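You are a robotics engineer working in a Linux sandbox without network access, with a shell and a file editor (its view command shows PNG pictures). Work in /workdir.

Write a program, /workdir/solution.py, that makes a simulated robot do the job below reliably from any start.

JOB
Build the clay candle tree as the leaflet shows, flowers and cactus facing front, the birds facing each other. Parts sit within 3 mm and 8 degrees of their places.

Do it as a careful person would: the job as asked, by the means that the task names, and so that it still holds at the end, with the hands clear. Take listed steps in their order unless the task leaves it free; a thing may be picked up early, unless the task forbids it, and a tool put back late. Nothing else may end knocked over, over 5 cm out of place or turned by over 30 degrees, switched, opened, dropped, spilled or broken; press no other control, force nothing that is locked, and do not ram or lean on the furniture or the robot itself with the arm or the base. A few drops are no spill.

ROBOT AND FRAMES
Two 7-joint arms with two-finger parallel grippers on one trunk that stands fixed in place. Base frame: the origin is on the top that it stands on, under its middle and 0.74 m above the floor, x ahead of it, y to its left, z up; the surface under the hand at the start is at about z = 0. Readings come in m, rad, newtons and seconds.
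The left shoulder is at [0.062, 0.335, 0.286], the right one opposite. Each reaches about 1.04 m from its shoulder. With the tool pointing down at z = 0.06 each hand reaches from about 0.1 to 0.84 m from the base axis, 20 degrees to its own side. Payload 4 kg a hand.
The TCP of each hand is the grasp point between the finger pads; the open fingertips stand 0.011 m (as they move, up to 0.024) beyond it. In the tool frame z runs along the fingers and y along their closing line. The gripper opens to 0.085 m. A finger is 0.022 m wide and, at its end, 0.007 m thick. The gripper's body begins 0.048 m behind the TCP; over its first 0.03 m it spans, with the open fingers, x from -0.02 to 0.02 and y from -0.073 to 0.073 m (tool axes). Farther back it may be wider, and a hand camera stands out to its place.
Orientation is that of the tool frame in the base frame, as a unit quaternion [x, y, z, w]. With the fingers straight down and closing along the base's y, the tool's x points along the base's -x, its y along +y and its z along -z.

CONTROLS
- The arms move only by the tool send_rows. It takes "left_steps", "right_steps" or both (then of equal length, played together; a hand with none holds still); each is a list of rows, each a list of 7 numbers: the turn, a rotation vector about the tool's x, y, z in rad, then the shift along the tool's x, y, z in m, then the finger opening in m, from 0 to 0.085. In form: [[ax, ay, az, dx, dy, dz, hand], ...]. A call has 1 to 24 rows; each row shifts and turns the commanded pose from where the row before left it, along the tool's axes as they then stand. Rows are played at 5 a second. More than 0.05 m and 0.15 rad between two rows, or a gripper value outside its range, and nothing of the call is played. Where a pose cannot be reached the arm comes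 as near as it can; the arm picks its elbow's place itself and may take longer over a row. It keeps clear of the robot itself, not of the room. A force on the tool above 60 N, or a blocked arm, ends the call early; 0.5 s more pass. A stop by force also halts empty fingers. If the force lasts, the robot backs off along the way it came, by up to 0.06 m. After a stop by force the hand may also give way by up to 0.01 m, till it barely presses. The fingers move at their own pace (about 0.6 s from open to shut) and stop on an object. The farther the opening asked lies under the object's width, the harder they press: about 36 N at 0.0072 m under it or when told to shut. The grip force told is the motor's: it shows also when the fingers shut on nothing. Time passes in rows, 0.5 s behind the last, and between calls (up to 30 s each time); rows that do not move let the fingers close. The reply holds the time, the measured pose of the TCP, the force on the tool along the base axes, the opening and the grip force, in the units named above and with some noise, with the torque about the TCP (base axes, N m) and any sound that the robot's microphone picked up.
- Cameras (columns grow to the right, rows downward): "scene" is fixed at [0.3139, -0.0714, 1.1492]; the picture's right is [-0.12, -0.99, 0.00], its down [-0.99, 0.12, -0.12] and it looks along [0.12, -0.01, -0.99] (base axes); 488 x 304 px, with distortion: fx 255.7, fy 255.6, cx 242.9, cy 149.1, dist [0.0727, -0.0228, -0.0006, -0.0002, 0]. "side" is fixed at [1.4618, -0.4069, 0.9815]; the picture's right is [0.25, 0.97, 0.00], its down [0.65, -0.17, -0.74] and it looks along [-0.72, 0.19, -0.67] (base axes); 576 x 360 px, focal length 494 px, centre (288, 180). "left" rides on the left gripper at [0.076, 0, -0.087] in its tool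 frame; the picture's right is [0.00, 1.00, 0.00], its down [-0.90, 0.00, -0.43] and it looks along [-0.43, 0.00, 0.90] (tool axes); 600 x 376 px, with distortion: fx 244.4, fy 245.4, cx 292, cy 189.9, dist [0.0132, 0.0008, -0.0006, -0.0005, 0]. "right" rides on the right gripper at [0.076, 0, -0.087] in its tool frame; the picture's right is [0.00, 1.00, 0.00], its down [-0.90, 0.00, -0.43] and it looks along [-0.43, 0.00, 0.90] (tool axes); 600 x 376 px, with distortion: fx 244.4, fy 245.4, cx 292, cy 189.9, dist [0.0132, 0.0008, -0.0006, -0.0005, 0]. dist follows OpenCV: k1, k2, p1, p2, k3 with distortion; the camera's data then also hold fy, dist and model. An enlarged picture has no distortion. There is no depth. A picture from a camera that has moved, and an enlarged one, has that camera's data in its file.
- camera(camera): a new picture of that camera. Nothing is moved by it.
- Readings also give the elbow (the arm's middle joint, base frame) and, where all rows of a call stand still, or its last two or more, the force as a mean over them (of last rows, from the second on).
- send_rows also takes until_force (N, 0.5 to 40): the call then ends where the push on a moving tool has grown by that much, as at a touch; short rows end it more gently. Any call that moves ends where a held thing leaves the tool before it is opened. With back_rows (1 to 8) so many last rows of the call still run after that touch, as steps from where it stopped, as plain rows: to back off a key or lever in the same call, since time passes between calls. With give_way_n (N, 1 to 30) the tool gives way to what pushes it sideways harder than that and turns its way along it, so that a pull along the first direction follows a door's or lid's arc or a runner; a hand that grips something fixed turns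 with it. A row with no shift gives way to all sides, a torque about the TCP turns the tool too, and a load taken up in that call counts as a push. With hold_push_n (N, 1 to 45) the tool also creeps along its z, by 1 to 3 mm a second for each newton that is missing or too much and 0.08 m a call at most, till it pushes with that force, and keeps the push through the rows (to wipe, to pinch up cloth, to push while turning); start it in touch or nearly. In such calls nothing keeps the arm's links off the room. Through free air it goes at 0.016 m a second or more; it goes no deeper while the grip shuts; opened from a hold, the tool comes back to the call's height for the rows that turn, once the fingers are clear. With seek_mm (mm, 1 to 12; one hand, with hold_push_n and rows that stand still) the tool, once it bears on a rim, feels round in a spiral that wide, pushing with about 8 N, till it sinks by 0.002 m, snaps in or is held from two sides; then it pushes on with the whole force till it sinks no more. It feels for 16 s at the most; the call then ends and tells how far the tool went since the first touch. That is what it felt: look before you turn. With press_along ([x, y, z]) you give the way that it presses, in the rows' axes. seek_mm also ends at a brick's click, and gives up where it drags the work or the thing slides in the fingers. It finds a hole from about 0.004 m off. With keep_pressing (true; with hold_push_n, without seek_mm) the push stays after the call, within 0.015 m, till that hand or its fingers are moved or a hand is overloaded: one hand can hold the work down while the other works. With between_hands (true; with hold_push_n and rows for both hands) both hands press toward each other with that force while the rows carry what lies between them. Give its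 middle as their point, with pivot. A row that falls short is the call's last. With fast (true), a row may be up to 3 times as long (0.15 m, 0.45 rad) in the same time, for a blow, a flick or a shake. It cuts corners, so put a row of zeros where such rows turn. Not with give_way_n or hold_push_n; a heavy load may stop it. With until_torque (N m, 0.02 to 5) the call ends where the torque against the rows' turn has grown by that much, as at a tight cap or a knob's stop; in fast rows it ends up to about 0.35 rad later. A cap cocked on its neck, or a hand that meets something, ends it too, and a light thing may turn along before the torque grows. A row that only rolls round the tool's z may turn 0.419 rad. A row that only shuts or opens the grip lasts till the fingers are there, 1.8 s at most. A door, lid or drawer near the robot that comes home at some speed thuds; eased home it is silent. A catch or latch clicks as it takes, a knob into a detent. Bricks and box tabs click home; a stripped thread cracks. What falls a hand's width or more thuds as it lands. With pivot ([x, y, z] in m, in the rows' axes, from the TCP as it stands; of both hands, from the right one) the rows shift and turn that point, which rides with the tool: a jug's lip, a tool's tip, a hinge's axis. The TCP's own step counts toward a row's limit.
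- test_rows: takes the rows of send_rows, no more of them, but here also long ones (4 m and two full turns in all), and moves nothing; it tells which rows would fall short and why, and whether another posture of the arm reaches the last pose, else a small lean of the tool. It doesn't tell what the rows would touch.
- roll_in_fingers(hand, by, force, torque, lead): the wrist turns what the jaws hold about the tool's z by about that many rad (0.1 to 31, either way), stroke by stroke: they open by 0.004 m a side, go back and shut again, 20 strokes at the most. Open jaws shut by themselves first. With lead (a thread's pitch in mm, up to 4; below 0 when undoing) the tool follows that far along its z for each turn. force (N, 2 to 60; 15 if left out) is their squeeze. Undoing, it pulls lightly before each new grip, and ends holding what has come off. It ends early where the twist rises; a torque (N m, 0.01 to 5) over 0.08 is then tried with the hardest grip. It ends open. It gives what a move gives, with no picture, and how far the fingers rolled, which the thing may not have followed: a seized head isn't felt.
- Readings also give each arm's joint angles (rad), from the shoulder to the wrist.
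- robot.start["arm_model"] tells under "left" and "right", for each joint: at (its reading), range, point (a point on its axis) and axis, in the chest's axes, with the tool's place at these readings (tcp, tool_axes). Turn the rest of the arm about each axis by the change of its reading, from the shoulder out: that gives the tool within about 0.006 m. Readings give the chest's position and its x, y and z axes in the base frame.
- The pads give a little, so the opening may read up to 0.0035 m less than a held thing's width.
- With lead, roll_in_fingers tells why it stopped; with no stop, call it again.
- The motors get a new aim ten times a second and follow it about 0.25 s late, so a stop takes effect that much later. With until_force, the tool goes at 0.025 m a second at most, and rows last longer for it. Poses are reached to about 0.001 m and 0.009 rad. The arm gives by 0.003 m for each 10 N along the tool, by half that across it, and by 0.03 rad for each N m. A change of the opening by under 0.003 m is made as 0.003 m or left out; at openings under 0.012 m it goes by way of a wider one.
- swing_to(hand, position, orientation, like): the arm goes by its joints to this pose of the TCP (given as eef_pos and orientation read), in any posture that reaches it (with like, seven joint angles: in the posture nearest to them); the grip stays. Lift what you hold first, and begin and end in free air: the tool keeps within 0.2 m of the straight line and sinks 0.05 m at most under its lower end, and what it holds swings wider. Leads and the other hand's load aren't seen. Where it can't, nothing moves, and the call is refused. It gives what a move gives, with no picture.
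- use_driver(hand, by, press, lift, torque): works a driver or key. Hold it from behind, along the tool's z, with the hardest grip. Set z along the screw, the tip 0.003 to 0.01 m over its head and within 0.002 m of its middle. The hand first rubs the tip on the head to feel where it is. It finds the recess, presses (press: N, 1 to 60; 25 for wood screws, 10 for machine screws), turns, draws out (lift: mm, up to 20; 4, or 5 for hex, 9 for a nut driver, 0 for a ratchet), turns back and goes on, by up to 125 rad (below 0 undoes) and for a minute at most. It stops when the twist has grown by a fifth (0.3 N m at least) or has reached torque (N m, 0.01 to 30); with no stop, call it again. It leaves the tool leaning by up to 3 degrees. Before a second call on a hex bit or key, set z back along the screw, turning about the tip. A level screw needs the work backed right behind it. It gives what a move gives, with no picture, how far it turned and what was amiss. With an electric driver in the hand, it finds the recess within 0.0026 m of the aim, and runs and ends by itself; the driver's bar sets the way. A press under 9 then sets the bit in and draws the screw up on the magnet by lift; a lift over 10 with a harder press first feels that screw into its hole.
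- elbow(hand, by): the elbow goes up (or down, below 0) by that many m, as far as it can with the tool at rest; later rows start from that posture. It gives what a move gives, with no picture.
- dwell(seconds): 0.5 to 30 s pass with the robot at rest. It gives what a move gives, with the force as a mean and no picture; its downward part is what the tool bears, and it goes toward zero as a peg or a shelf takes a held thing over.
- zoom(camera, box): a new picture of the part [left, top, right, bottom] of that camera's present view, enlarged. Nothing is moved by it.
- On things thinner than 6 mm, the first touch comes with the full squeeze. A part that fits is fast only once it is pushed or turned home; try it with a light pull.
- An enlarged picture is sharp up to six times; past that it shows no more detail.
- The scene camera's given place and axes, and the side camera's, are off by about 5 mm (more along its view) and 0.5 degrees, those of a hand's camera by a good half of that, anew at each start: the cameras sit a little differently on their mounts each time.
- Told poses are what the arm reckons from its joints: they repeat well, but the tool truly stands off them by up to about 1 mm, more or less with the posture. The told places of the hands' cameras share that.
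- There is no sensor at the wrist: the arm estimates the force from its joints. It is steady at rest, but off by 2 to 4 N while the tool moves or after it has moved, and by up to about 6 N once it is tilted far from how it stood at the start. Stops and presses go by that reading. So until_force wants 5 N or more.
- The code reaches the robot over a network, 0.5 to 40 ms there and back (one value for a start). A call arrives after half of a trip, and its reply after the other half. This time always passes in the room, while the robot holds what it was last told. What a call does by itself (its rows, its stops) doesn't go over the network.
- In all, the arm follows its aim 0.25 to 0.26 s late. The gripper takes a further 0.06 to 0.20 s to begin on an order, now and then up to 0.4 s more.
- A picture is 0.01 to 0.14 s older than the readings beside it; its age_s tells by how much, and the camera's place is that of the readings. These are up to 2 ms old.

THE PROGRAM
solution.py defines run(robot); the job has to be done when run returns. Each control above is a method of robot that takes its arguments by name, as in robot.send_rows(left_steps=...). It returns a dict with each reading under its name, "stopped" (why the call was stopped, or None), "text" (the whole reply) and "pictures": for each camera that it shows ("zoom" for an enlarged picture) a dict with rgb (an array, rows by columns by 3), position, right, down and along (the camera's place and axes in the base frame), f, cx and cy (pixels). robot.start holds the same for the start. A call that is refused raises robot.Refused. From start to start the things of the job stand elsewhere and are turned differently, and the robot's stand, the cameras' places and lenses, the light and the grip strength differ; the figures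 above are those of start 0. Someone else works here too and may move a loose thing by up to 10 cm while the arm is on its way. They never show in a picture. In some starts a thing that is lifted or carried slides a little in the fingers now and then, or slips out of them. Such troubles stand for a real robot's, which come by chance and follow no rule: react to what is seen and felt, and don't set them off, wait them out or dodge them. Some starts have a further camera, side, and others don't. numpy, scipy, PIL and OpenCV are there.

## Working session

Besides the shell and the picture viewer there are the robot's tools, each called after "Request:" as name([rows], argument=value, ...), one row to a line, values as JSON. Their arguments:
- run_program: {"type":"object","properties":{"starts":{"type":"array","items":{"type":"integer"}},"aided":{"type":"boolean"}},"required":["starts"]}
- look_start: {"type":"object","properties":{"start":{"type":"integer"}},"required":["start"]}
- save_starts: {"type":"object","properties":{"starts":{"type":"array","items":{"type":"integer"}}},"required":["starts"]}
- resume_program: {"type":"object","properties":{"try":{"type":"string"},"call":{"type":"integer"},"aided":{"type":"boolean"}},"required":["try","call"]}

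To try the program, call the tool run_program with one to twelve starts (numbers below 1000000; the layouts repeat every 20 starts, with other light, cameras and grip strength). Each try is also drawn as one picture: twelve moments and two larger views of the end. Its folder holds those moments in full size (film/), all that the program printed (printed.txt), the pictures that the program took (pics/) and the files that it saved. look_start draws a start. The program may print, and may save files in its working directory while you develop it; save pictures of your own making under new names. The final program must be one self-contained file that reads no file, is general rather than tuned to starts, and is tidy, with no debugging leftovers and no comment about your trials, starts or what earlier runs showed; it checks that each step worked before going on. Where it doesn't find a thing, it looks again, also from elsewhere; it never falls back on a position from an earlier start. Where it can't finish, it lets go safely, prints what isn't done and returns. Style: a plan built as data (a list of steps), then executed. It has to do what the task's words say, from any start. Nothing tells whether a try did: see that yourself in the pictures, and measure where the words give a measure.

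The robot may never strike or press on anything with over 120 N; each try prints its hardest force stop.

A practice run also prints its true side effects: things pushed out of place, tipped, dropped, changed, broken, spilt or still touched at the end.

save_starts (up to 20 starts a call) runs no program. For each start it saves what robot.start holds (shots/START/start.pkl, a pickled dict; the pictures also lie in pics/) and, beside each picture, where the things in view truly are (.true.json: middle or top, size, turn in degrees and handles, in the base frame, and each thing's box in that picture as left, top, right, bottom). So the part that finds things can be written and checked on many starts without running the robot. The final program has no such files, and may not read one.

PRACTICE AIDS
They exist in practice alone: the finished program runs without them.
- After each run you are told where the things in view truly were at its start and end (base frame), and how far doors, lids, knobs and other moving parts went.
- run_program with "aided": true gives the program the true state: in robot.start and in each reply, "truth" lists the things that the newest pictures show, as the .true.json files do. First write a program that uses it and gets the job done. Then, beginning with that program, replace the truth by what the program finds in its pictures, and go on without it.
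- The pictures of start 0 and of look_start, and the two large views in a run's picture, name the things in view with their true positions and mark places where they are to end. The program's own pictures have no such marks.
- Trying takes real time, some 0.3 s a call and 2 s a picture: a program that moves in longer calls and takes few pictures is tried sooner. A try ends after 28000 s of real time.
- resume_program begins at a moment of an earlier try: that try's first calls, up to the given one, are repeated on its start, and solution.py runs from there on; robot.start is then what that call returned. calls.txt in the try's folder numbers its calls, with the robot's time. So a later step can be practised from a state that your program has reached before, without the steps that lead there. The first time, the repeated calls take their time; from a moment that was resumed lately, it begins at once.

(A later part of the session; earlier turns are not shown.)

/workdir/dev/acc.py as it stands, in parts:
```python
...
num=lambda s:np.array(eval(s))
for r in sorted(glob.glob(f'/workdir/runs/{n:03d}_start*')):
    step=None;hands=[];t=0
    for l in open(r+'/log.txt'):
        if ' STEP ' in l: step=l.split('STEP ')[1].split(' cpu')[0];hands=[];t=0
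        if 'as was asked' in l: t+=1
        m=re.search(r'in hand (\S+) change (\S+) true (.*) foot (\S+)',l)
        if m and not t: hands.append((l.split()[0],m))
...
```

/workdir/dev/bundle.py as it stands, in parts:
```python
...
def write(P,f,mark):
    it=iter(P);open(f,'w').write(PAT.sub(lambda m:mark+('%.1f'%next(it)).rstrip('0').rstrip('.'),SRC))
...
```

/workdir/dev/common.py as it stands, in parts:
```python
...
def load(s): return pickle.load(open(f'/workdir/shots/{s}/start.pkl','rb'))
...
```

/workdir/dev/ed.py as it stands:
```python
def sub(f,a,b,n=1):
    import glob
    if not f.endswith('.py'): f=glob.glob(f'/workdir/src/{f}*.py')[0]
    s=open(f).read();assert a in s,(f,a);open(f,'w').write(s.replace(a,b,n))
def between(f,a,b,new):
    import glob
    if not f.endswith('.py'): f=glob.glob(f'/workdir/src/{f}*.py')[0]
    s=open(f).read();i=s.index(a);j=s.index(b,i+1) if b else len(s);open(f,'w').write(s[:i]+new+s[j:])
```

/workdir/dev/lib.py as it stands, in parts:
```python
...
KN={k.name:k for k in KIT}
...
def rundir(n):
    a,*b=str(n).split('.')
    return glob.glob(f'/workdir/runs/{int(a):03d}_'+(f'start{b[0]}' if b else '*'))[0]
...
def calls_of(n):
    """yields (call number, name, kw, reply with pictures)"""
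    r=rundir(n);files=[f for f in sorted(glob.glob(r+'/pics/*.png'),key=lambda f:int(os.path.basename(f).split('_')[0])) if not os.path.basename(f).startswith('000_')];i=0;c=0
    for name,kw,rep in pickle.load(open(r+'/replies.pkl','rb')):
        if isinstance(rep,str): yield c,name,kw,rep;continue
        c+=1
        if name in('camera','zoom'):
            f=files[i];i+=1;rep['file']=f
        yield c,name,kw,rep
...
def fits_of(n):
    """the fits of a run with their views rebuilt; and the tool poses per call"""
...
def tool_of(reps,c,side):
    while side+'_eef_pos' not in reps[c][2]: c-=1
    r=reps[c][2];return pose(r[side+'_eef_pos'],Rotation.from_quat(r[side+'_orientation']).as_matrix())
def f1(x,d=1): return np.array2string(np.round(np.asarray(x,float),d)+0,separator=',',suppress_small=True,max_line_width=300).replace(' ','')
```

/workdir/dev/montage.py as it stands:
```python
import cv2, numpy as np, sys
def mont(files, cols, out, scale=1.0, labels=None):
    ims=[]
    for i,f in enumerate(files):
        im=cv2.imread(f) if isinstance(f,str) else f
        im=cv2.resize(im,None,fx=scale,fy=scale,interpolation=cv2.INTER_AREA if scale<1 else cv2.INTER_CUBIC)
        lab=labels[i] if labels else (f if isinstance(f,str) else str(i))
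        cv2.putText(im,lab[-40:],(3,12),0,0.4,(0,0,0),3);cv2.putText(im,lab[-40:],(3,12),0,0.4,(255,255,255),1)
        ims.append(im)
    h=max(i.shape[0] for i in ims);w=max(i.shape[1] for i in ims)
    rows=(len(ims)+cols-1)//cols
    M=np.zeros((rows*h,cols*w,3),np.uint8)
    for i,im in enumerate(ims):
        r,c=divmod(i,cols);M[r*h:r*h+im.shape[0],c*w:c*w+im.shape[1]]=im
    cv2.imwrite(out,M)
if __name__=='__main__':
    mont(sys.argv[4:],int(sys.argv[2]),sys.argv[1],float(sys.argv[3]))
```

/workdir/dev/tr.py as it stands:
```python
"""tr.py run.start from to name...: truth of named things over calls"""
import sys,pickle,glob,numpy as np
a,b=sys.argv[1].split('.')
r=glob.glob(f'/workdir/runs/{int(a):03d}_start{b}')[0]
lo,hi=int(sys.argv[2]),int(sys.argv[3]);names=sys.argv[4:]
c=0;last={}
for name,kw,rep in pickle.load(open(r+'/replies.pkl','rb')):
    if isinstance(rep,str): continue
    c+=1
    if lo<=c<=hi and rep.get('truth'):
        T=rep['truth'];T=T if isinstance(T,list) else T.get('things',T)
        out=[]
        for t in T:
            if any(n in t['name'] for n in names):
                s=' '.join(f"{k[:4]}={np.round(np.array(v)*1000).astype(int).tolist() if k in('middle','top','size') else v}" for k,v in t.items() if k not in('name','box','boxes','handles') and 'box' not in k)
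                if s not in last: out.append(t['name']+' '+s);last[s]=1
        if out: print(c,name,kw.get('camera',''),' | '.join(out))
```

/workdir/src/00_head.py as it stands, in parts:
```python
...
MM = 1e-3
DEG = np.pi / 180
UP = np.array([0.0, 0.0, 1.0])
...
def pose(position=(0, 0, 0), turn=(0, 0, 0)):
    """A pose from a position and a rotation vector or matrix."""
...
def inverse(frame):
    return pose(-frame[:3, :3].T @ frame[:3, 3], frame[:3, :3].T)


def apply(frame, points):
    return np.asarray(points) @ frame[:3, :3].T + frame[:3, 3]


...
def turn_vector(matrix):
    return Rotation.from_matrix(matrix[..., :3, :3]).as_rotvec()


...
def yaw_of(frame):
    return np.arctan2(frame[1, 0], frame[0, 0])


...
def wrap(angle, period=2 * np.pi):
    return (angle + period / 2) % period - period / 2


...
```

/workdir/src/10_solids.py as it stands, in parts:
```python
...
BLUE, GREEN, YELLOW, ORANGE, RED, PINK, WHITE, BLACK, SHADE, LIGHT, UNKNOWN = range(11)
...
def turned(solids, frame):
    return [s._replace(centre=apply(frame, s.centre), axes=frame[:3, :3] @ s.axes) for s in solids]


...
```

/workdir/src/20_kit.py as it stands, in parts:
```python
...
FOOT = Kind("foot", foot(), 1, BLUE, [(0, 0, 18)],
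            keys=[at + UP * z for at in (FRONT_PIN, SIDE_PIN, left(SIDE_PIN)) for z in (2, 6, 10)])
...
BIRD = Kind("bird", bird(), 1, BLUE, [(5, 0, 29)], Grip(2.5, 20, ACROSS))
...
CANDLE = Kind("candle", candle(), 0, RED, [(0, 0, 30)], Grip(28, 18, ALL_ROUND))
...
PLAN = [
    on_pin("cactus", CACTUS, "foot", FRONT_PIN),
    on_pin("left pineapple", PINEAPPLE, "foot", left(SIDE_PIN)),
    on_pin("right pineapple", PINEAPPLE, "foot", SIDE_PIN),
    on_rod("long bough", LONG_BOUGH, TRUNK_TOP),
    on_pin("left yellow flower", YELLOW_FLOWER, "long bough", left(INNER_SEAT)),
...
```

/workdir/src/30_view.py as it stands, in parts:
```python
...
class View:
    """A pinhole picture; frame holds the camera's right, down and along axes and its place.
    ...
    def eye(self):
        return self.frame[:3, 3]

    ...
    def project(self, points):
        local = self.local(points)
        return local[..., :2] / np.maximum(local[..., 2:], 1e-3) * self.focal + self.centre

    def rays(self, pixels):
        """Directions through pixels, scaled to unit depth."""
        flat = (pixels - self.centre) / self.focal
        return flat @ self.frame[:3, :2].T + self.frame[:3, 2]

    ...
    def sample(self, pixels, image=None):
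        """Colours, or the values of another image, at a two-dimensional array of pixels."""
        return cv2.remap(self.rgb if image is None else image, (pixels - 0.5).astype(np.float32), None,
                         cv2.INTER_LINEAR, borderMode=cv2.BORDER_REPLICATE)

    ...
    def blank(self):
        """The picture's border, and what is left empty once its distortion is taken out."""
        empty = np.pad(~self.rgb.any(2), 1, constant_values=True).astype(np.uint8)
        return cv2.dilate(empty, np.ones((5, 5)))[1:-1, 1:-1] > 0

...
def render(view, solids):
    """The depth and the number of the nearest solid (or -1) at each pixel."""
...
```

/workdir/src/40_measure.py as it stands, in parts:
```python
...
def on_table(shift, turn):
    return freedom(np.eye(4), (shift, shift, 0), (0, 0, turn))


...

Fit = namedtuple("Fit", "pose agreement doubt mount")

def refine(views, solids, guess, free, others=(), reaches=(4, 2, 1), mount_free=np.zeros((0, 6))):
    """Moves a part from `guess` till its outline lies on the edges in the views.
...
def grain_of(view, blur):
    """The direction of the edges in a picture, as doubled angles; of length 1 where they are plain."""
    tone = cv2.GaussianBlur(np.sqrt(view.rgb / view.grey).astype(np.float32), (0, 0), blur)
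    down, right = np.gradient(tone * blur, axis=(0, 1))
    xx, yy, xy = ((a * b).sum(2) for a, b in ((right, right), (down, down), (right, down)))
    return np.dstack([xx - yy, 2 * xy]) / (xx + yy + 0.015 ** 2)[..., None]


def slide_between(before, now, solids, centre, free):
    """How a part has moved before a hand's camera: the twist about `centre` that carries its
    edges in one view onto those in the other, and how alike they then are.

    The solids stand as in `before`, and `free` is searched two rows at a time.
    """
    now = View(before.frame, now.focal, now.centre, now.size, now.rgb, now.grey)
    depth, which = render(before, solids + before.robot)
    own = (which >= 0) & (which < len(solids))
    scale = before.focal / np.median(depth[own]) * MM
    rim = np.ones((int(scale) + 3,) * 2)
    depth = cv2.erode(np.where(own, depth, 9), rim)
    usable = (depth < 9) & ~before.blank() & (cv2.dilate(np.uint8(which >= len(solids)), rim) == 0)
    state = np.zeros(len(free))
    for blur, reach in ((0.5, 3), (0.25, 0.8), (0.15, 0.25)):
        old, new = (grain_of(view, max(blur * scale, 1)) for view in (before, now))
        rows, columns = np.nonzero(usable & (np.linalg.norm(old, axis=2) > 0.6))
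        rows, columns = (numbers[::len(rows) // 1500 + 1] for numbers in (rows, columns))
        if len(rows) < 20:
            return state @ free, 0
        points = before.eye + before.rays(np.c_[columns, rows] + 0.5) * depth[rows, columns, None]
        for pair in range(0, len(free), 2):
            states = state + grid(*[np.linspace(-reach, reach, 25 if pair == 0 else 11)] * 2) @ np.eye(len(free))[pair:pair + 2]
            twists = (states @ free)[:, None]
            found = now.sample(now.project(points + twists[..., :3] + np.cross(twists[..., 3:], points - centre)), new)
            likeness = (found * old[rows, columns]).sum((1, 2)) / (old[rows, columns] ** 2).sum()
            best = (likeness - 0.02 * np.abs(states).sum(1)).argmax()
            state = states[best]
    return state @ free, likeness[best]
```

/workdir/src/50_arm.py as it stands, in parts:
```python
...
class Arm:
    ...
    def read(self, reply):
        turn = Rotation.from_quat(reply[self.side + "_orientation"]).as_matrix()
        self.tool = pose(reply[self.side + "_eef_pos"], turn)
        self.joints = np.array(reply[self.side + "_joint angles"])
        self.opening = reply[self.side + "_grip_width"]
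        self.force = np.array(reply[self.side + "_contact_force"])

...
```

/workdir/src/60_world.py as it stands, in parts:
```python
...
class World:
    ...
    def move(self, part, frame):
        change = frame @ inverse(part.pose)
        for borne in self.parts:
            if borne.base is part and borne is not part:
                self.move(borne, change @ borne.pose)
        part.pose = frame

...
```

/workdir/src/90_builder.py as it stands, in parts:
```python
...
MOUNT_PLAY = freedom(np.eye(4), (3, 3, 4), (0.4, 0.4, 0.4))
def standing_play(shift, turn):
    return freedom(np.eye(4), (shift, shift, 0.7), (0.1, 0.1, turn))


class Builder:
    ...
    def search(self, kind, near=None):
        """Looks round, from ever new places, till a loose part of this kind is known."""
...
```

View /workdir/start0/pics/000_side.png

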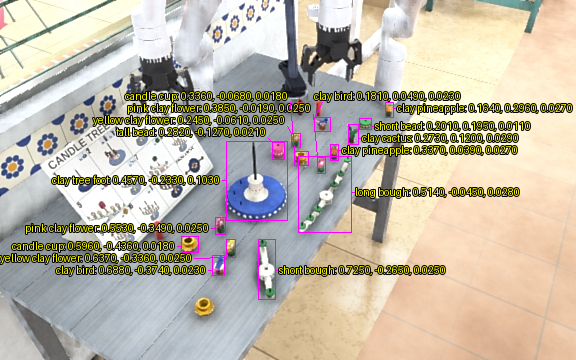

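```bash
cd /workdir; cat > dev/acc2.py <<'E'
"""error of (held part - foot) in the hand's ahead/across axes, and the arm's shortfall at hover"""
from lib import *
import collections
n=int(sys.argv[1]);D=collections.defaultdict(list);S=[]
num=lambda s:np.array(eval(s))
for r in sorted(glob.glob(f'/workdir/runs/{n:03d}_start*')):
    reps={};c=0
    for name,kw,rep in pickle.load(open(r+'/replies.pkl','rb')):
        if not isinstance(rep,str): c+=1;reps[c]=(name,kw,rep)
    L=open(r+'/log.txt').read().split('\n');hands=[];st=[];done=False
    for l in L:
        if ' STEP ' in l: step=l.split('STEP ')[1].split(' cpu')[0];hands=[];done=False;last=None
        m=re.search(r'in hand (\S+) change (\S+) true (.*) foot (\S+)',l)
        if m: hands.append((int(l.split()[0]),m))
        m=re.search(r'fit foot .* at (\S+)',l)
        s=re.search(r'straight (\w) (\S+) err (\S+) (\S+) F (\S+) ?(.*)',l)
        if s and len(hands)>=2 and not done:
            if 'until' in s[6]:
                done=True;c,m=hands[-1];side='left' if s[1]=='l' else 'right';T=tool_of(reps,c,side);across=T[:3,1];ahead=np.cross(across,UP);ahead*=np.sign(ahead@T[:3,0]);B=np.array([ahead,across,UP])
                S.append(np.r_[B@num(last[3]),B@num(s[3])])
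                if m[3]!='-' and m[4]!='-':
                    kind=step.replace('left ','').replace('right ','').replace('top ','')
                    D[kind].append(np.r_[B@(num(m[3].split()[0])-num(m[4])),B@num(m[4]),np.degrees(np.arccos(-T[2,2]))*np.sign(-T[2,0])])
            last=s
S=np.array(S);print('shortfall at hover: rms',f1(np.sqrt((S[:,:3]**2).mean(0)),2),'mean',f1(S[:,:3].mean(0),2),' after descent: median abs',f1(np.median(np.abs(S[:,3:]),0),2))
for k,v in D.items():
    v=np.array(v);print(f'{k:14s} n={len(v):2d} mean',f1(v[:,:3].mean(0)),'sd',f1(v[:,:3].std(0)),' foot mean',f1(v[:,3:6].mean(0)),'sd',f1(v[:,3:6].std(0)),'tilts',sorted(np.round(v[:,6]/10).astype(int).tolist()))
E
cd dev; export OMP_NUM_THREADS=1 OPENBLAS_NUM_THREADS=1; python3 acc2.py 12; grep -n -A32 "STEP left pink" ../runs/012_start4/log.txt | cut -c1-200
```

```text
shortfall at hover: rms [0.34,0.29,0.32] mean [0.02,-0.02,-0.09]  after descent: median abs [0.3,0.19,0.4]
cactus         n=11 mean [-0.3,0.4,-2.5] sd [0.6,0.4,0.6]  foot mean [-0.3,0.,0.9] sd [0.7,0.4,0.9] tilts [3, 3, 3, 3, 3, 3, 3, 3, 3, 3, 3]
pineapple      n=21 mean [-0.9,0.1,-1.3] sd [0.5,0.7,0.5]  foot mean [-0.2,0.1,1.] sd [1.,0.7,0.7] tilts [-1, 0, 0, 1, 1, 1, 1, 1, 1, 1, 1, 1, 1, 1, 1, 1, 1, 1, 1, 1, 2]
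long bough     n= 8 mean [-0.1,0.3,-1.] sd [0.6,0.7,0.6]  foot mean [-0.1,-0.2,0.7] sd [1.1,0.6,0.3] tilts [-3, -3, -3, -3, -3, -3, -3, -3]
yellow flower  n=16 mean [-0.8,0.2,-1.] sd [1.1,0.5,0.6]  foot mean [0.,0.2,1.4] sd [0.8,0.5,0.9] tilts [-1, -1, -1, -1, -1, 0, 1, 1, 1, 1, 1, 1, 1, 1, 1, 1]
pink flower    n=16 mean [-0.4,0.,-0.8] sd [0.8,0.8,0.6]  foot mean [0.,0.4,1.1] sd [0.9,0.7,0.7] tilts [-2, 0, 0, 0, 0, 0, 0, 0, 0, 0, 0, 0, 1, 1, 2, 3]
tall bead      n=12 mean [1.8,-0.2,0.] sd [2.4,0.5,1.4]  foot mean [0.2,0.6,1.5] sd [0.7,0.6,0.8] tilts [-3, -3, 3, 3, 3, 3, 4, 4, 4, 4, 4, 4]
short bough    n= 5 mean [-0.2,-0.2,-1.7] sd [1.3,0.2,0.7]  foot mean [0.2,0.1,1.] sd [1.,0.4,0.5] tilts [-1, 0, 0, 0, 0]
short bead     n= 5 mean [0.4,0.2,-0.5] sd [0.9,0.8,0.7]  foot mean [0.,0.2,0.8] sd [0.8,0.5,0.4] tilts [-9223372036854775808, 0, 0, 0, 0]
bird           n=10 mean [-0.7,0.6,-1.3] sd [0.7,0.6,0.5]  foot mean [0.4,-0.4,0.9] sd [0.6,0.6,0.3] tilts [0, 0, 0, 0, 1, 1, 1, 1, 1, 1]
cup            n=10 mean [0.3,0.5,-0.7] sd [0.7,0.4,0.6]  foot mean [0.2,-0.3,1.] sd [0.8,0.7,0.4] tilts [0, 0, 0, 0, 0, 0, 1, 1, 1, 1]
202: 170  236.4 STEP left pink flower cpu 46
203- 171  240.0   swing r [-0.6,0.05,0.,1.4,0.,1.7,2.53] off 0.11 [334.,-516.,435.]
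204- 172  243.8   swing l [1.28,0.56,0.,1.87,-0.,0.71,-0.5] off 0.02 [181.,-82.,95.]
205- 172  243.8   grip l 0.033 -> 0.0328 drift [0.,0.,0.][0.,0.,0.]
206- 174  243.8   fit pink flower 1 agree 0.94 moved [1.9,-2.1,0.9][-0.,0.,6.1] sd [0.18,0.19,0.54] at [181.1,-79.,0.9] yaw 141.1 lean 0.0
207- 175  245.3   straight l 3.1 err [0.1,0.2,0.4] [-0.1,0.2,0.1] F [-3.4,-0.8,-1.3] 
208- 176  248.6   straight l 69.0 err [0.1,0.1,-0.3] [-0.1,0.2,0.1] F [-1.1,0.4,-0.5] {'until_force': 8}
209- 177  249.7   grip l 0 -> 0.0201 drift [-0.2,-0.2,0.1][0.,0.,0.]
210- 178  249.7   fit pink flower 1 agree 0.86 moved [0.4,-0.4,0.][-0.,-0.,0.4] sd [0.06,0.05,0.] at [181.,-78.4,0.9] yaw 141.5 lean 0.0
211- 179  251.2   straight l 69.0 err [-0.1,0.6,-0.1] [-0.1,0.2,0.1] F [-3.6,0.,-2.1] 
212- 180  253.8   swing l [1.25,0.53,-0.,1.39,0.,1.22,-0.54] off 0.01 [221.,-153.,232.]
213- 181  255.1   swing l [1.22,0.71,0.,1.19,0.01,1.25,-0.48] off 0.01 [259.,-206.,197.]
214- 182  255.1   fit pink flower 1 agree 0.89 moved [-0.,-0.4,-0.][-0.5,0.,-0.3] sd [0.08,0.09,0.] at [259.6,-205.5,170.5] yaw 137.4 lean 1.1
215- 182  255.1   fit pink flower 1 agree 0.89 moved [-0.8,-0.4,1.][-0.5,0.,-0.4] sd [0.27,0.25,0.5] at [260.2,-206.1,171.4] yaw 137.3 lean 1.1
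216- 182  255.1   in hand [-0.2,-0.5,26.4] change [-0.,-0.4,-0.][-0.5,0.,-0.3] true [0.8,-1.2,-0.8] yaw -0.4 tilt 1 foot [0.8,-0.1,1.8] yaw -0.9 tilt 0
217- 183  255.1   fit foot 1 agree 0.90 moved [0.6,-0.5,0.9][0.,-0.,-0.1] sd [0.12,0.11,0.3] at [335.1,-273.1,0.9] yaw 137.8 lean 0.0
218- 183  255.1   fit long bough 1 agree 0.85 moved [0.3,0.1,0.][0.,0.5,0.2] sd [0.15,0.17,0.28] at [335.5,-273.2,76.9] yaw -42.2 lean 0.5
219- 184  257.1   straight l 48.6 err [-0.3,-0.2,-0.5] [-0.1,-0.1,0.1] F [-3.2,-1.1,-1.2] 
220- 185  257.1   fit pink flower 1 agree 0.84 moved [0.,-0.,-0.][-0.,-0.,-0.] sd [0.1,0.11,0.] at [260.,-205.1,121.4] yaw 137.8 lean 0.4
221- 185  257.1   fit pink flower 1 agree 0.88 moved [-1.,-0.1,0.9][-0.1,0.4,0.] sd [0.36,0.29,0.46] at [260.7,-205.8,122.3] yaw 137.8 lean 0.1
222- 185  257.1   in hand [-0.2,-0.5,26.4] change [0.,-0.,-0.][-0.,-0.,-0.] true [0.9,-1.7,-0.7] yaw 0.2 tilt 0 foot [0.8,-0.9,0.2] yaw -0.8 tilt 0
223- 186  257.1   fit foot 2 agree 0.87 moved [0.2,0.,1.][0.,-0.,-0.1] sd [0.13,0.1,0.3] at [335.,-273.,1.] yaw 137.7 lean 0.1
224- 186  257.1   fit long bough 2 agree 0.87 moved [0.4,-0.,-0.][-0.,0.2,0.1] sd [0.12,0.14,0.27] at [335.4,-273.3,77.] yaw -42.3 lean 0.3
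225- 187  258.7   straight l 1.9 err [-0.,-0.3,-0.3] [0.,0.,0.1] F [-2.7,1.2,-0.9] 
226- 188  261.3   straight l 14.4 err [-0.3,0.3,-0.4] [0.,0.,0.1] F [-2.3,-1.2,-0.1] {'until_force': 6}
227- 189  262.2   grip l 0.033 -> 0.0328 drift [0.1,-0.1,-0.1][0.,0.,0.]
228- 190  263.5   straight l 69.0 err [0.,-0.1,0.5] [0.,0.,0.1] F [-0.9,-0.9,-1.9] 
229- 191  263.5   fit pink flower 1 agree 0.99 moved [-0.3,0.,0.1][-0.1,0.2,0.1] sd [0.29,0.25,0.73] at [260.2,-204.9,104.7] yaw 137.8 lean 0.1
230- 191  263.5 PLACED left pink flower [-0.3,0.,0.1][-0.1,0.2,0.1] true [-0.3,-1.1,-1.] yaw 0.2 tilt 0 base [0.5,-1.6,-1.5] yaw 0.3 tilt 0
231- 191  263.5 STEP right pink flower cpu 50
232- 192  266.8   swing l [1.2,0.05,0.,1.4,0.,1.7,-0.47] off 0.07 [178.,22.,435.]
233- 193  270.2   swing r [-0.24,0.64,0.,1.71,-0.23,0.84,1.97] off 0.03 [522.,-388.,96.]
234- 193  270.2   grip r 0.033 -> 0.0328 drift [0.,0.,0.][0.,0.,0.]/workdir/dev/acc2.py:23: RuntimeWarning: invalid value encountered in arccos
  D[kind].append(np.r_[B@(num(m[3].split()[0])-num(m[4])),B@num(m[4]),np.degrees(np.arccos(-T[2,2]))*np.sign(-T[2,0])])
/workdir/dev/acc2.py:27: RuntimeWarning: invalid value encountered in cast
  v=np.array(v);print(f'{k:14s} n={len(v):2d} mean',f1(v[:,:3].mean(0)),'sd',f1(v[:,:3].std(0)),' foot mean',f1(v[:,3:6].mean(0)),'sd',f1(v[:,3:6].std(0)),'tilts',sorted(np.round(v[:,6]/10).astype(int).tolist()))
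```

```bash
cd /workdir/dev; cat > /tmp/p.py <<'E'
from ed import *
between('40','def slide_between',None,'''def slide_between(before, now, solids, centre, free):
    """How a part has moved before a hand's camera: the twist about `centre` that carries its
    edges in one view onto those in the other, and how alike they then are.

    The solids stand as in `before`, and `free` says how they may move.
    """
    now = View(before.frame, now.focal, now.centre, now.size, now.rgb, now.grey)
    depth, which = render(before, solids + before.robot)
    own = (which >= 0) & (which < len(solids))
    scale = before.focal / np.median(depth[own]) * MM
    rim = np.ones((int(scale) + 3,) * 2)
    depth = cv2.erode(np.where(own, depth, 9), rim)
    usable = (depth < 9) & ~before.blank() & (cv2.dilate(np.uint8(which >= len(solids)), rim) == 0)
    chance, best = np.random.default_rng(0), np.zeros((1, len(free)))
    middle, spread = best[0], 1.5 * np.eye(len(free))
    for blur in (0.8, 0.5, 0.3, 0.15):
        old, new = (grain_of(view, max(blur * scale, 1)) for view in (before, now))
        rows, columns = np.nonzero(usable & (np.linalg.norm(old, axis=2) > 0.6))
        rows, columns = (numbers[::len(rows) // 700 + 1] for numbers in (rows, columns))
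        if len(rows) < 20:
            return np.zeros(6), 0
        points = before.eye + before.rays(np.c_[columns, rows] + 0.5) * depth[rows, columns, None]
        for _ in range(4):
            states = np.r_[best[:3], 0 * best[:1], chance.multivariate_normal(middle, spread, 300)]
            twists = (states @ free)[:, None]
            moved = points + twists[..., :3] + np.cross(twists[..., 3:], points - centre)
            likeness = ((now.sample(now.project(moved), new) * old[rows, columns]).sum((1, 2))
                        / (old[rows, columns] ** 2).sum())
            order = np.argsort(SLIDE_COST * np.abs(states).sum(1) - likeness)[:25]
            best = states[order]
            middle, spread = best[:8].mean(0), 1.3 * np.cov(best.T) + 1e-3 * np.eye(len(free))
    return best[0] @ free, likeness[order[0]]
''')
sub('40','Fit = namedtuple("Fit"','SLIDE_COST = 0.015\nFit = namedtuple("Fit"')
E
PYTHONPATH=. python3 /tmp/p.py
cat > t13.py <<'E'
from lib import *
def tr_of(R,c,mid):
    while not R[c][2].get('truth'): c-=1
    t=min(R[c][2]['truth'],key=lambda t:np.linalg.norm(t['centre']-mid))
    return t if np.linalg.norm(t['centre']-mid)<.012 else None
for n in sys.argv[1:]:
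    F,R=fits_of(n);ref=None;done=set();out=[]
    for f in F:
        side=R[f['c']][1].get('camera')
        if side not in('left','right') or f['name'] not in KN: continue
        k=KN[f['name']];tool=tool_of(R,f['c'],side)
        if f['reaches']==(3,1.5,0.8): ref=(f['views']()[0],f['pose'],tool,k,f['c']);cnt=0
        elif f['reaches']==(6,3,1.5,1) and ref is not None and f['c'] not in done and cnt<2 and k is ref[3]:
            done.add(f['c']);cnt+=1;v0,p,t0,_,c0=ref;t=time.time()
            across=t0[:3,1];o=np.zeros(3);ahead=np.cross(across,UP)
            free=np.array([np.r_[UP*4*MM,o],np.r_[o,across*4*DEG],np.r_[o,p[:3,2]*6*DEG*bool(k.symmetry)],np.r_[across*.4*MM,o],np.r_[ahead*1.2*MM,o],np.r_[o,ahead*.7*DEG]])
            centre=apply(p,UP*apply(inverse(p),t0[:3,3])[2])
            tw,lk=slide_between(v0,f['views']()[0],turned(k.solids,p),centre,free)
            st=np.linalg.lstsq(free.T,tw,rcond=None)[0]*(4,4,6,.4,1.2,.7)
            mid=apply(p,UP*k.height/2);a=tr_of(R,c0,mid);ch=t0@inverse(tool);b=tr_of(R,f['c'],apply(inverse(ch),mid));tru=None
            if a and b:
                d=(apply(ch,b['centre'])-a['centre'])/MM;e=(tw[:3]+np.cross(tw[3:],mid-centre))/MM
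                tru=np.array([d@UP,d@ahead,wrap(b['yaw']+yaw_of(ch)/DEG-a['yaw'],360)*bool(k.symmetry),e@UP,e@ahead,st[2]])
            out.append((f['c'],f['name'],st,lk,time.time()-t,tru))
    a=np.array([o[2] for o in out]);print(n,len(out),'median abs',f1(np.median(np.abs(a),0),2),'like',f1(np.percentile([o[3] for o in out],[0,10,50]),2),'t %.2f'%np.mean([o[4] for o in out]))
    for c,nm,st,lk,t,tru in out:
        if (np.abs(st)>(.8,1.5,2,.5,.7,1)).any() or lk<.4 or (tru is not None and (np.abs(tru[:3])>(1.8,1.8,2.5)).any()): print('   ',c,nm,f1(st),'%.2f'%lk,*([] if tru is None else ['true up/ahead/yaw',f1(tru[:3]),'est',f1(tru[3:])]))
E
export OMP_NUM_THREADS=1 OPENBLAS_NUM_THREADS=1; (python3 t13.py 12.11 12.6 12.0 12.13 > /tmp/a.txt 2>&1 &  python3 t13.py 12.3 12.4 12.7 12.1 > /tmp/b.txt 2>&1; wait); cat /tmp/a.txt /tmp/b.txt
```

```text
12.11 18 median abs [0.04,0.09,0.03,0.04,0.02,0.02] like [0.49,0.51,0.56] t 0.37
    51 cactus [0.,0.,-1.3,-0.1,0.,0.1] 0.54 true up/ahead/yaw [-0.1,0.4,-2.7] est [0.,0.,-1.3]
    160 yellow flower [0.1,0.3,-3.3,-0.1,0.,-0.2] 0.55 true up/ahead/yaw [-0.7,-0.2,-5.7] est [0.1,0.,-3.3]
    163 yellow flower [0.,0.6,-4.,-0.1,0.,0.] 0.49 true up/ahead/yaw [-0.2,-0.8,-7.6] est [0.,0.,-4.]
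    231 pink flower [0.,-1.4,-3.5,-0.2,0.,0.] 0.55 true up/ahead/yaw [-0.7,-1.1,-3.4] est [0.,0.1,-3.5]
    234 pink flower [-0.1,-1.2,-3.6,-0.2,0.,0.2] 0.55 true up/ahead/yaw [-1.2,-0.9,-3.9] est [-0.1,0.1,-3.6]
12.6 18 median abs [0.03,0.06,0.05,0.01,0.03,0.01] like [0.46,0.49,0.53] t 0.37
    149 long bough [-5.1,0.,-0.9,0.,0.6,0.] 0.57 true up/ahead/yaw [-3.8,1.2,-1.1] est [-5.1,0.6,-0.9]
    152 long bough [-4.8,-0.1,-0.9,0.,0.8,0.] 0.59 true up/ahead/yaw [-4.1,1.4,-1.3] est [-4.8,0.8,-0.9]
    268 tall bead [-1.3,1.8,-0.9,-0.1,0.1,0.] 0.52 true up/ahead/yaw [-1.5,-0.4,-0.7] est [-1.3,-0.6,-0.9]
    271 tall bead [-1.3,1.9,-1.2,0.,0.2,0.] 0.50 true up/ahead/yaw [-1.5,-0.7,-0.8] est [-1.3,-0.6,-1.2]
12.0 34 median abs [0.04,0.05,0.02,0.01,0.03,0.01] like [0.37,0.5,0.68] t 0.37
    191 yellow flower [0.1,0.,14.1,0.4,0.3,0.] 0.37 true up/ahead/yaw [-0.3,0.2,14.2] est [0.1,0.3,14.1]
    194 yellow flower [0.,0.,13.9,0.3,0.4,0.] 0.39 true up/ahead/yaw [0.3,0.7,13.9] est [0.,0.4,13.9]
    283 short bough [-2.3,-0.3,2.1,0.,0.3,0.] 0.68 true up/ahead/yaw [-2.4,0.,2.6] est [-2.3,0.3,2.1]
    286 short bough [-2.3,0.,2.,0.,0.3,0.] 0.69 true up/ahead/yaw [-3.,0.2,2.7] est [-2.3,0.3,2.]
12.13 34 median abs [0.03,0.13,0.,0.01,0.01,0.01] like [0.42,0.52,0.6] t 0.35
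    437 candle [-0.1,-1.7,0.,0.,0.,0.] 0.58
12.3 38 median abs [0.04,0.07,0.,0.01,0.03,0.01] like [0.42,0.49,0.63] t 0.37
12.4 38 median abs [0.05,0.06,0.,0.02,0.03,0.01] like [0.52,0.58,0.65] t 0.37
    410 candle [-0.8,0.1,0.,0.,-0.1,0.] 0.63
    449 candle [-1.5,-0.6,0.,0.,0.,0.] 0.56
    452 candle [-1.6,-0.6,0.,0.,0.1,0.1] 0.52
12.7 36 median abs [0.05,0.1,0.02,0.02,0.02,0.01] like [0.53,0.59,0.64] t 0.36
    324 bird [0.1,0.2,6.7,0.1,0.1,0.1] 0.61 true up/ahead/yaw [-0.9,-0.8,6.3] est [0.1,0.,6.7]
    327 bird [0.2,0.3,6.6,0.1,0.,0.1] 0.61 true up/ahead/yaw [-0.2,-0.3,6.3] est [0.2,0.,6.6]
    409 cup [-3.7,1.,0.,0.,-1.4,0.] 0.61
    412 cup [-3.5,1.,0.,0.,-1.5,0.] 0.59
12.1 18 median abs [0.02,0.08,0.07,0.01,0.02,0.01] like [0.5,0.5,0.59] t 0.35
```

```bash
cd /workdir; awk '$1>=148 && $1<=172' runs/012_start11/log.txt | cut -c1-190; python3 dev/tr.py 12.11 148 165 "yellow flower" | cut -c1-200; cd runs/012_start11; python3 ../../dev/montage.py /tmp/m.png 2 1 ov_0152* ov_0156* ov_0160* ov_0163*; ls ov_015* ov_016*
```

```text
 148  215.3   swing r [1.59,-0.3,0.,1.55,0.,1.85,0.9] off 0.04 [55.,-143.,478.]
 149  219.3   swing r [1.28,0.46,0.,2.09,0.24,0.69,0.88] off 0.02 [199.,-22.,97.]
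 150  220.7   grip r 0.033 -> 0.0325 drift [-0.1,-0.1,0.1][0.,0.,0.]
 152  220.7   fit yellow flower 1 agree 0.97 moved [-0.1,0.7,-0.5][0.1,-0.,7.3] sd [0.22,0.23,0.5] at [200.,-23.5,-0.5] yaw 142.3 lean 0.1
 153  222.4   straight r 0.9 err [0.2,0.2,0.1] [0.2,-0.,0.] F [-0.2,0.4,0.1] 
 154  225.7   straight r 68.7 err [-0.1,0.3,-0.6] [0.2,-0.,-0.1] F [-0.3,0.9,1.3] {'until_force': 8}
 155  226.8   grip r 0 -> 0.0199 drift [0.,0.1,-0.2][0.,0.,0.]
 156  226.8   fit yellow flower 1 agree 0.81 moved [1.2,-0.,-0.][-0.,-0.,-0.9] sd [0.09,0.07,0.] at [199.,-22.7,-0.5] yaw 141.4 lean 0.1
 157  228.3   straight r 69.0 err [-0.5,-0.2,0.2] [0.2,-0.,-0.1] F [-0.1,0.1,-1.1] 
 158  230.6   swing r [1.07,0.31,-0.05,2.04,0.18,0.89,0.6] off 0.02 [236.,-56.,160.]
 159  234.5   swing r [0.58,0.23,0.,2.02,-0.1,1.05,-0.51] off 0.00 [291.,-146.,194.]
 160  234.5   fit yellow flower 1 agree 0.91 moved [0.,-0.2,0.][-0.2,-0.,-4.4] sd [0.,0.09,0.] at [289.7,-146.,166.2] yaw -4.3 lean 0.5
 160  234.5   fit yellow flower 1 agree 0.93 moved [-2.1,-0.2,-1.5][-0.2,-0.2,-4.3] sd [0.37,0.09,0.36] at [287.6,-146.,164.7] yaw -4.2 lean 0.6
 160  234.5   in hand [3.7,-0.2,27.8] change [0.,-0.2,0.][-0.2,-0.,-4.4] true [-2.7,-0.2,0.5] yaw -0.7 tilt 1 foot [0.7,-0.9,0.4] yaw -0.1 tilt 0
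 161  234.5   fit foot 1 agree 0.87 moved [-0.2,0.9,-1.4][0.,0.,-0.1] sd [0.25,0.13,0.4] at [233.5,-146.9,-1.4] yaw -180.0 lean 0.1
 161  234.5   fit long bough 1 agree 0.86 moved [-0.2,-0.4,-0.3][0.5,-0.3,0.5] sd [0.2,0.18,0.24] at [233.7,-146.4,74.4] yaw -179.4 lean 0.6
 162  236.6   straight r 54.0 err [-0.8,0.1,-0.5] [-0.3,0.2,0.1] F [-0.9,-0.1,1.2] 
 163  236.6   fit yellow flower 1 agree 0.90 moved [0.,-0.,-0.][-0.2,-0.,-2.8] sd [0.01,0.1,0.] at [288.9,-145.6,111.7] yaw -2.2 lean 1.0
 163  236.6   fit yellow flower 1 agree 0.90 moved [-1.6,-0.1,-1.4][-0.1,-0.7,-2.8] sd [0.39,0.09,0.36] at [287.3,-145.7,110.3] yaw -2.1 lean 1.0
 163  236.6   in hand [3.7,-0.1,27.8] change [0.,-0.,-0.][-0.2,-0.,-2.8] true [-2.1,-0.9,1.] yaw 0.2 tilt 1 foot [0.5,-0.2,2.4] yaw -0.0 tilt 0
 164  236.6   fit foot 2 agree 0.90 moved [0.3,-0.2,-2.4][0.,0.1,0.1] sd [0.14,0.07,0.19] at [233.2,-146.7,-2.4] yaw -179.9 lean 0.1
 164  236.6   fit long bough 2 agree 0.87 moved [-0.2,-0.9,-0.3][-0.1,-0.4,-0.1] sd [0.15,0.11,0.15] at [233.3,-145.8,73.3] yaw -179.4 lean 0.3
 165  238.5   straight r 2.8 err [0.1,-0.2,0.2] [-0.1,0.,-0.2] F [0.,1.,2.4] 
 166  239.7 STOPPED send_rows stopped in row 4 (right hand): the force on the tool changed by as much as was asked; the commanded pose now lies on the row's line, as far along as the tool go
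 166  239.7   straight r 14.9 err [0.1,-0.1,13.7] [-0.1,0.1,-0.1] F [-0.3,0.9,2.8] {'until_force': 6}
 167  240.4   straight r 3.0 err [-0.3,-0.3,0.2] [-0.1,0.,-0.1] F [-0.9,1.1,1.3] 
 168  240.4   fit yellow flower 1 agree 0.81 moved [-0.,0.,0.][0.,0.,0.1] sd [0.01,0.09,0.] at [289.2,-145.5,111.2] yaw 0.6 lean 0.3
 168  240.4   fit yellow flower 1 agree 0.88 moved [-1.5,-0.2,-1.2][0.1,-0.6,0.1] sd [0.39,0.11,0.34] at [287.7,-145.7,110.] yaw 0.6 lean 0.2
 168  240.4   in hand [3.7,-0.2,27.8] change [-0.,0.,0.][0.,0.,0.1] true [-2.4,-1.5,0.5] yaw 0.4 tilt 0 foot [0.9,-0.3,3.5] yaw -0.1 tilt 0
 169  241.7   straight r 2.8 err [0.6,0.7,0.2] [-0.1,0.,0.] F [-0.8,0.9,2.8] 
 170  243.1 STOPPED send_rows stopped in row 4 (right hand): the force on the tool changed by as much as was asked; the commanded pose now lies on the row's line, as far along as the tool go
 170  243.1   straight r 15.0 err [0.2,0.4,13.7] [-0.1,0.1,0.] F [-1.,0.7,2.3] {'until_force': 6}
 171  243.9   straight r 3.0 err [0.2,-0.6,-0.5] [0.1,-0.5,0.] F [-0.3,0.9,1.1] 
 172  243.9   fit yellow flower 1 agree 0.83 moved [-0.,0.1,0.][0.1,0.,-0.3] sd [0.01,0.09,0.] at [288.,-145.9,110.5] yaw 0.3 lean 0.3
 172  243.9   fit yellow flower 1 agree 0.90 moved [-1.7,-0.2,-1.5][0.1,-1.,-0.] sd [0.39,0.11,0.36] at [286.3,-146.2,109.] yaw 0.6 lean 1.1
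 172  243.9   in hand [3.7,-0.2,27.8] change [-0.,0.1,0.][0.1,0.,-0.3] true [-1.9,-1.,1.2] yaw 0.7 tilt 1 foot [0.9,-0.3,3.5] yaw -0.1 tilt 0
ov_0152_yellow_flower.jpg
ov_0156_yellow_flower.jpg
ov_0160_yellow_flower.jpg
ov_0161_foot.jpg
ov_0161_long_bough.jpg
ov_0163_yellow_flower.jpg
ov_0164_foot.jpg
ov_0164_long_bough.jpg
ov_0168_yellow_flower.jpg
```

```bash
cd /workdir/dev; cat > t14.py <<'E'
"""offline: relative error of held part against seat, for variants of the measuring"""
from lib import *
def tr_of(R,c,mid,tol=.012):
    while not R[c][2].get('truth'): c-=1
    t=min(R[c][2]['truth'],key=lambda t:np.linalg.norm(t['centre']-mid))
    return t if np.linalg.norm(t['centre']-mid)<tol else None
def flat(p,z=0): return pose((*p[:2,3],z),UP*yaw_of(p))
out=[]
for n in sys.argv[1:]:
    F,R=fits_of(n)
    steps=[(int(l.split()[0]),l.split('STEP ')[1].split(' cpu')[0]) for l in open(rundir(n)+'/log.txt') if ' STEP ' in l]
    for (c0,name),(c1,_) in zip(steps,steps[1:]+[(9999,0)]):
        st=next(s for s in PLAN if s.name==name);k=st.kind
        if k is CANDLE: continue
        G=[f for f in F if c0<f['c']<=c1];g=[f for f in G if f['reaches']==(3,1.5,0.8)];two=[f for f in G if f['name']=='foot' and len(f['views']())==2]
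        if not g or not two: continue
        g=g[0];side=R[g['c']][1]['camera'];t0=tool_of(R,g['c'],side);v0=g['views']()[0];two=two[0];V=two['views']();T=tool_of(R,two['c'],side)
        tp=tr_of(R,g['c'],apply(g['pose'],UP*k.height/2))
        if tp is None: continue
        p=refine([v0],k.solids,flat(g['pose']),on_table(1.5,8*bool(k.symmetry)),g['others'],(3,1.5,.8)).pose
        mid=lambda P:apply(P,(k.points.min(0)+k.points.max(0))/2*(k is BIRD,0,0)+UP*k.height/2)
        def comp(T,d):
            across=T[:3,1];ahead=np.cross(across,UP);ahead*=np.sign(ahead@T[:3,0]);return np.array([ahead@d,across@d])/MM
        ep=[comp(t0,tp['centre']-mid(P)) for P in (g['pose'],p)]
        foot=refine(V,two['solids'],flat(two['pose']),on_table(2,.7),two['others']).pose
        if st.base=='foot':
            tb=tr_of(R,two['c'],apply(foot,UP*.103));B=[two['pose'],foot];bs=two['solids'];oth=two['others'];z=0
        else:
            b=[f for f in G if f['name']==st.base and f['c']==two['c']][0];bs=b['solids'];oth=b['others'];z=next(s for s in PLAN if s.name==st.base).place[2]*MM
            tb=tr_of(R,two['c'],apply(b['pose'],UP*KN[st.base].height/2));B=[b['pose'],refine(V,bs,pose((*foot[:2,3],z),UP*yaw_of(b['pose'])),on_table(.4,1.5),oth).pose]
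        if tb is None: continue
        TB=pose((*tb['centre'][:2],0),UP*(yaw_of(B[0])+wrap(tb['yaw']*DEG-yaw_of(B[0]),np.pi)))
        place=np.array(st.place)*MM
        if st.base!='foot' and np.linalg.norm(apply(B[0],place)-T[:3,3])>np.linalg.norm(apply(B[0],place*(-1,1,1))-T[:3,3]): place=place*(-1,1,1)
        tip=place+UP*st.depth*MM
        near=[s for s in bs if np.linalg.norm((s.centre-tip)*(1,1,.5))<.02 or (s.form=='box' and st.place[0]==0==st.place[1])];rest=[s for s in bs if not any(s is x for x in near)]
        loc=[refine(W,near,B[1],on_table(1,0),oth+turned(rest,B[1]),(2,1,.7)) for W in (V[1:],V)]
        B+=[l.pose for l in loc]
        eb=[comp(T,apply(TB,place)-apply(P,place)) for P in B]
        out.append((n,name,np.r_[ep[0]-eb[0],ep[1]-eb[1],ep[1]-eb[2],ep[1]-eb[3]],loc[0].agreement))
pickle.dump(out,open(f'/tmp/t14_{sys.argv[1]}.pkl','wb'))
E
export OMP_NUM_THREADS=1 OPENBLAS_NUM_THREADS=1; rm -f /tmp/t14*; time (python3 t14.py 12.11 12.6 12.0 12.13 12.8 12.5 &  python3 t14.py 12.3 12.4 12.7 12.1 12.10; wait)
cat > t14s.py <<'E'
import pickle,glob,numpy as np,collections
np.set_printoptions(precision=1,suppress=True,linewidth=200)
O=sum((pickle.load(open(f,'rb')) for f in glob.glob('/tmp/t14_*')),[]);D=collections.defaultdict(list)
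for n,name,e,a in O: D[name.replace('left ','').replace('right ','')].append(e);D['all'].append(e)
for k,v in D.items(): v=np.array(v);print(f'{k:14s}',len(v),'mean',v.mean(0),'rms',np.sqrt((v**2).mean(0)))
for n,name,e,a in O:
    if np.abs(e[2:]).max()>1.7: print(n,name,e,'%.2f'%a)
E
python3 t14s.py
```

```text
cactus         11 mean [-0.7  0.1 -0.4  0.2 -0.  -0.  -0.1  0. ] rms [1.  0.6 1.3 0.7 0.9 0.6 1.  0.6]
all            110 mean [-0.5  0.  -0.3  0.  -0.2 -0.  -0.2  0. ] rms [1.1 0.7 1.1 0.7 1.  0.7 1.  0.7]
pineapple      21 mean [-0.9 -0.  -0.3 -0.1 -0.2 -0.1 -0.2 -0.1] rms [1.3 0.6 0.8 0.6 0.7 0.5 0.7 0.6]
long bough     8 mean [-0.1  0.2 -0.1  0.2 -0.1  0.2 -0.1  0.2] rms [0.6 0.7 0.6 0.6 0.6 0.6 0.6 0.6]
yellow flower  16 mean [-0.6  0.  -0.2  0.  -0.1 -0.  -0.2 -0. ] rms [1.2 0.7 1.1 0.7 1.  0.7 1.  0.7]
pink flower    16 mean [-0.5  0.3 -0.3  0.3 -0.2  0.3 -0.3  0.3] rms [1.1 1.  0.9 1.  0.8 1.  0.9 1. ]
tall bead      8 mean [-0.8  0.  -1.   0.  -0.2  0.1 -0.7 -0. ] rms [1.3 0.5 2.3 0.5 1.8 0.5 2.  0.5]
short bough    5 mean [-0.6 -0.1 -0.5 -0.1 -0.5 -0.1 -0.5 -0.1] rms [1.  0.3 0.8 0.3 0.8 0.3 0.8 0.3]
short bead     5 mean [ 0.6  0.   0.1  0.1  0.1 -0.1  0.6  0. ] rms [0.9 0.4 0.6 0.4 0.7 0.4 0.8 0.5]
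bird           10 mean [-0.7 -0.2 -0.2 -0.2 -0.1 -0.3 -0.3 -0.2] rms [1.  1.2 0.6 1.2 0.5 1.2 0.6 1.2]
top cup        5 mean [ 0.4  0.1  0.4  0.2 -0.5 -0.1  0.2  0.1] rms [0.8 0.4 1.  0.4 1.6 0.6 0.9 0.3]
cup            5 mean [-0.1 -0.4 -0.2 -0.4 -0.1 -0.4 -0.2 -0.4] rms [0.8 0.5 0.9 0.5 0.9 0.5 0.9 0.5]
12.11 left yellow flower [-3.3 -1.5 -2.4 -1.5 -1.7 -1.5 -1.9 -1.5] 0.91
12.11 left pink flower [-0.6 -1.6 -1.1 -1.5 -0.3 -1.7 -0.5 -1.6] 0.90
12.11 right pink flower [-2.9  1.2 -2.9  1.2 -2.5  1.2 -2.9  1.2] 1.00
12.11 tall bead [-3.   0.6 -4.9  0.6 -3.9  0.8 -4.3  0.5] 0.94
12.6 left yellow flower [-2.3 -1.  -1.7 -0.9 -1.5 -1.2 -1.6 -1.1] 1.00
12.6 tall bead [-1.5  0.9 -2.9  0.8 -1.6  0.7 -1.9  0.8] 0.93
12.13 cactus [-0.7  0.4 -2.5  0.  -1.1  0.2 -1.1  0.2] 1.00
12.13 right bird [-0.8 -1.8 -0.3 -1.8 -0.1 -1.9 -0.3 -1.8] 1.00
12.3 left yellow flower [-0.2 -0.   1.4 -0.1  1.9 -0.1  1.7 -0.1] 0.93
12.3 tall bead [ 0.1 -0.3  2.2 -0.2  2.3  0.1  2.2 -0.2] 0.95
12.3 top cup [ 0.3  0.4  0.2  0.3 -2.4  0.3  0.3  0.5] 0.90
12.4 left pink flower [0.3 1.9 0.3 1.9 0.1 1.9 0.3 1.9] 0.91
12.4 right bird [-0.4 -1.6 -0.2 -1.6 -0.1 -1.7 -0.3 -1.6] 0.98
12.7 right bird [0.4 2.8 0.5 2.8 0.3 2.6 0.3 2.8] 0.99
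12.7 top cup [ 1.2 -0.3  1.7 -0.2  2.2 -0.4  1.7 -0.2] 0.68
12.1 tall bead [-0.8 -0.3 -1.8 -0.2  0.1 -0.2 -1.2 -0.4] 0.90
12.10 cactus [ 0.9 -0.2  1.8 -0.2  1.9 -0.3  1.9 -0.3] 1.00
real	0m32.331s
user	1m0.937s
sys	0m0.409s
```

```bash
cd /workdir/dev; python3 - <<'E'
s=open('t14.py').read()
s=s.replace("    steps=[","""    M={}
    for side in('left','right'):
        W=[(f,f['views']()[0]) for f in F if f['name']=='foot' and R[f['c']][1].get('camera')==side and f['free'].shape[0]>=5 and len(f['views']())==1][:8]
        C=[f for f in F if f['name']=='foot' and R[f['c']][1].get('camera')==side and f['reaches']==(3,1.5,1)][-1]
        CV=C['views']();cal=tool_of(R,C['c'],side)
        base=next((v for f,v in W),None)
        if base is None: M[side]=np.eye(4);continue
        now=inverse(tool_of(R,W[0][0]['c'],side))@base.frame;CV=[v.moved(inverse(inverse(cal)@CV[-1].frame)@now) for v in CV]
        for f,v in W: v.robot=v.robot+[s._replace(colour=UNKNOWN) for s in f['others']+f['solids'][len(FOOT.solids):] and f['others']] if False else v.robot+[s._replace(colour=UNKNOWN) for s in f['others']+turned(f['solids'][len(FOOT.solids):],f['pose'])]
        for v in CV: v.robot=v.robot+[s._replace(colour=UNKNOWN) for s in C['others']]
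        fit=refine(CV+[v for f,v in W],FOOT.solids,flat(C['pose']),standing_play(3,1),(),(3,1.5,1),MOUNT_PLAY)
        M[side]=fit.mount;print(n,side,len(W),'mount change',f1(fit.mount[:3,3]/MM),f1(turn_vector(fit.mount)/DEG,2),'foot z',f1(fit.pose[2,3]/MM),'agree %.2f'%fit.agreement)
    steps=[""")
s=s.replace("v0=g['views']()[0];two=two[0];V=two['views']()","v0=g['views']()[0].moved(M[side]);two=two[0];V=[v.moved(M[side]) for v in two['views']()]")
open('t15.py','w').write(s)
E
export OMP_NUM_THREADS=1 OPENBLAS_NUM_THREADS=1; rm -f /tmp/t14*; time (python3 t15.py 12.11 12.6 12.0 12.13 12.8 12.5 &  python3 t15.py 12.3 12.4 12.7 12.1 12.10; wait); python3 t14s.py
```

```text
Traceback (most recent call last):
  File "/workdir/dev/t15.py", line 13, in <module>
    W=[(f,f['views']()[0]) for f in F if f['name']=='foot' and R[f['c']][1].get('camera')==side and f['free'].shape[0]>=5 and len(f['views']())==1][:8]
                                                                                                                                  ~~~~~~~~~~^^
  File "/workdir/dev/lib.py", line 65, in <lambda>
    out.append(dict(c=c,name=name,views=(lambda views=views:[mk(v) for v in views]),solids=[Solid(*s) for s in solids],guess=guess,free=free,others=[Solid(*s) for s in others],reaches=reaches,pose=p,agree=agree))
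                                                             ~~^^^
  File "/workdir/dev/lib.py", line 61, in mk
    rgb=View.of(loadpic(files[call])).rgb
                        ~~~~~^^^^^^
KeyError: None
Traceback (most recent call last):
  File "/workdir/dev/t15.py", line 13, in <module>
    W=[(f,f['views']()[0]) for f in F if f['name']=='foot' and R[f['c']][1].get('camera')==side and f['free'].shape[0]>=5 and len(f['views']())==1][:8]
                                                                                                                                  ~~~~~~~~~~^^
  File "/workdir/dev/lib.py", line 65, in <lambda>
    out.append(dict(c=c,name=name,views=(lambda views=views:[mk(v) for v in views]),solids=[Solid(*s) for s in solids],guess=guess,free=free,others=[Solid(*s) for s in others],reaches=reaches,pose=p,agree=agree))
                                                             ~~^^^
  File "/workdir/dev/lib.py", line 61, in mk
    rgb=View.of(loadpic(files[call])).rgb
                        ~~~~~^^^^^^
KeyError: None

real	0m0.773s
user	0m1.349s
sys	0m0.120s
```

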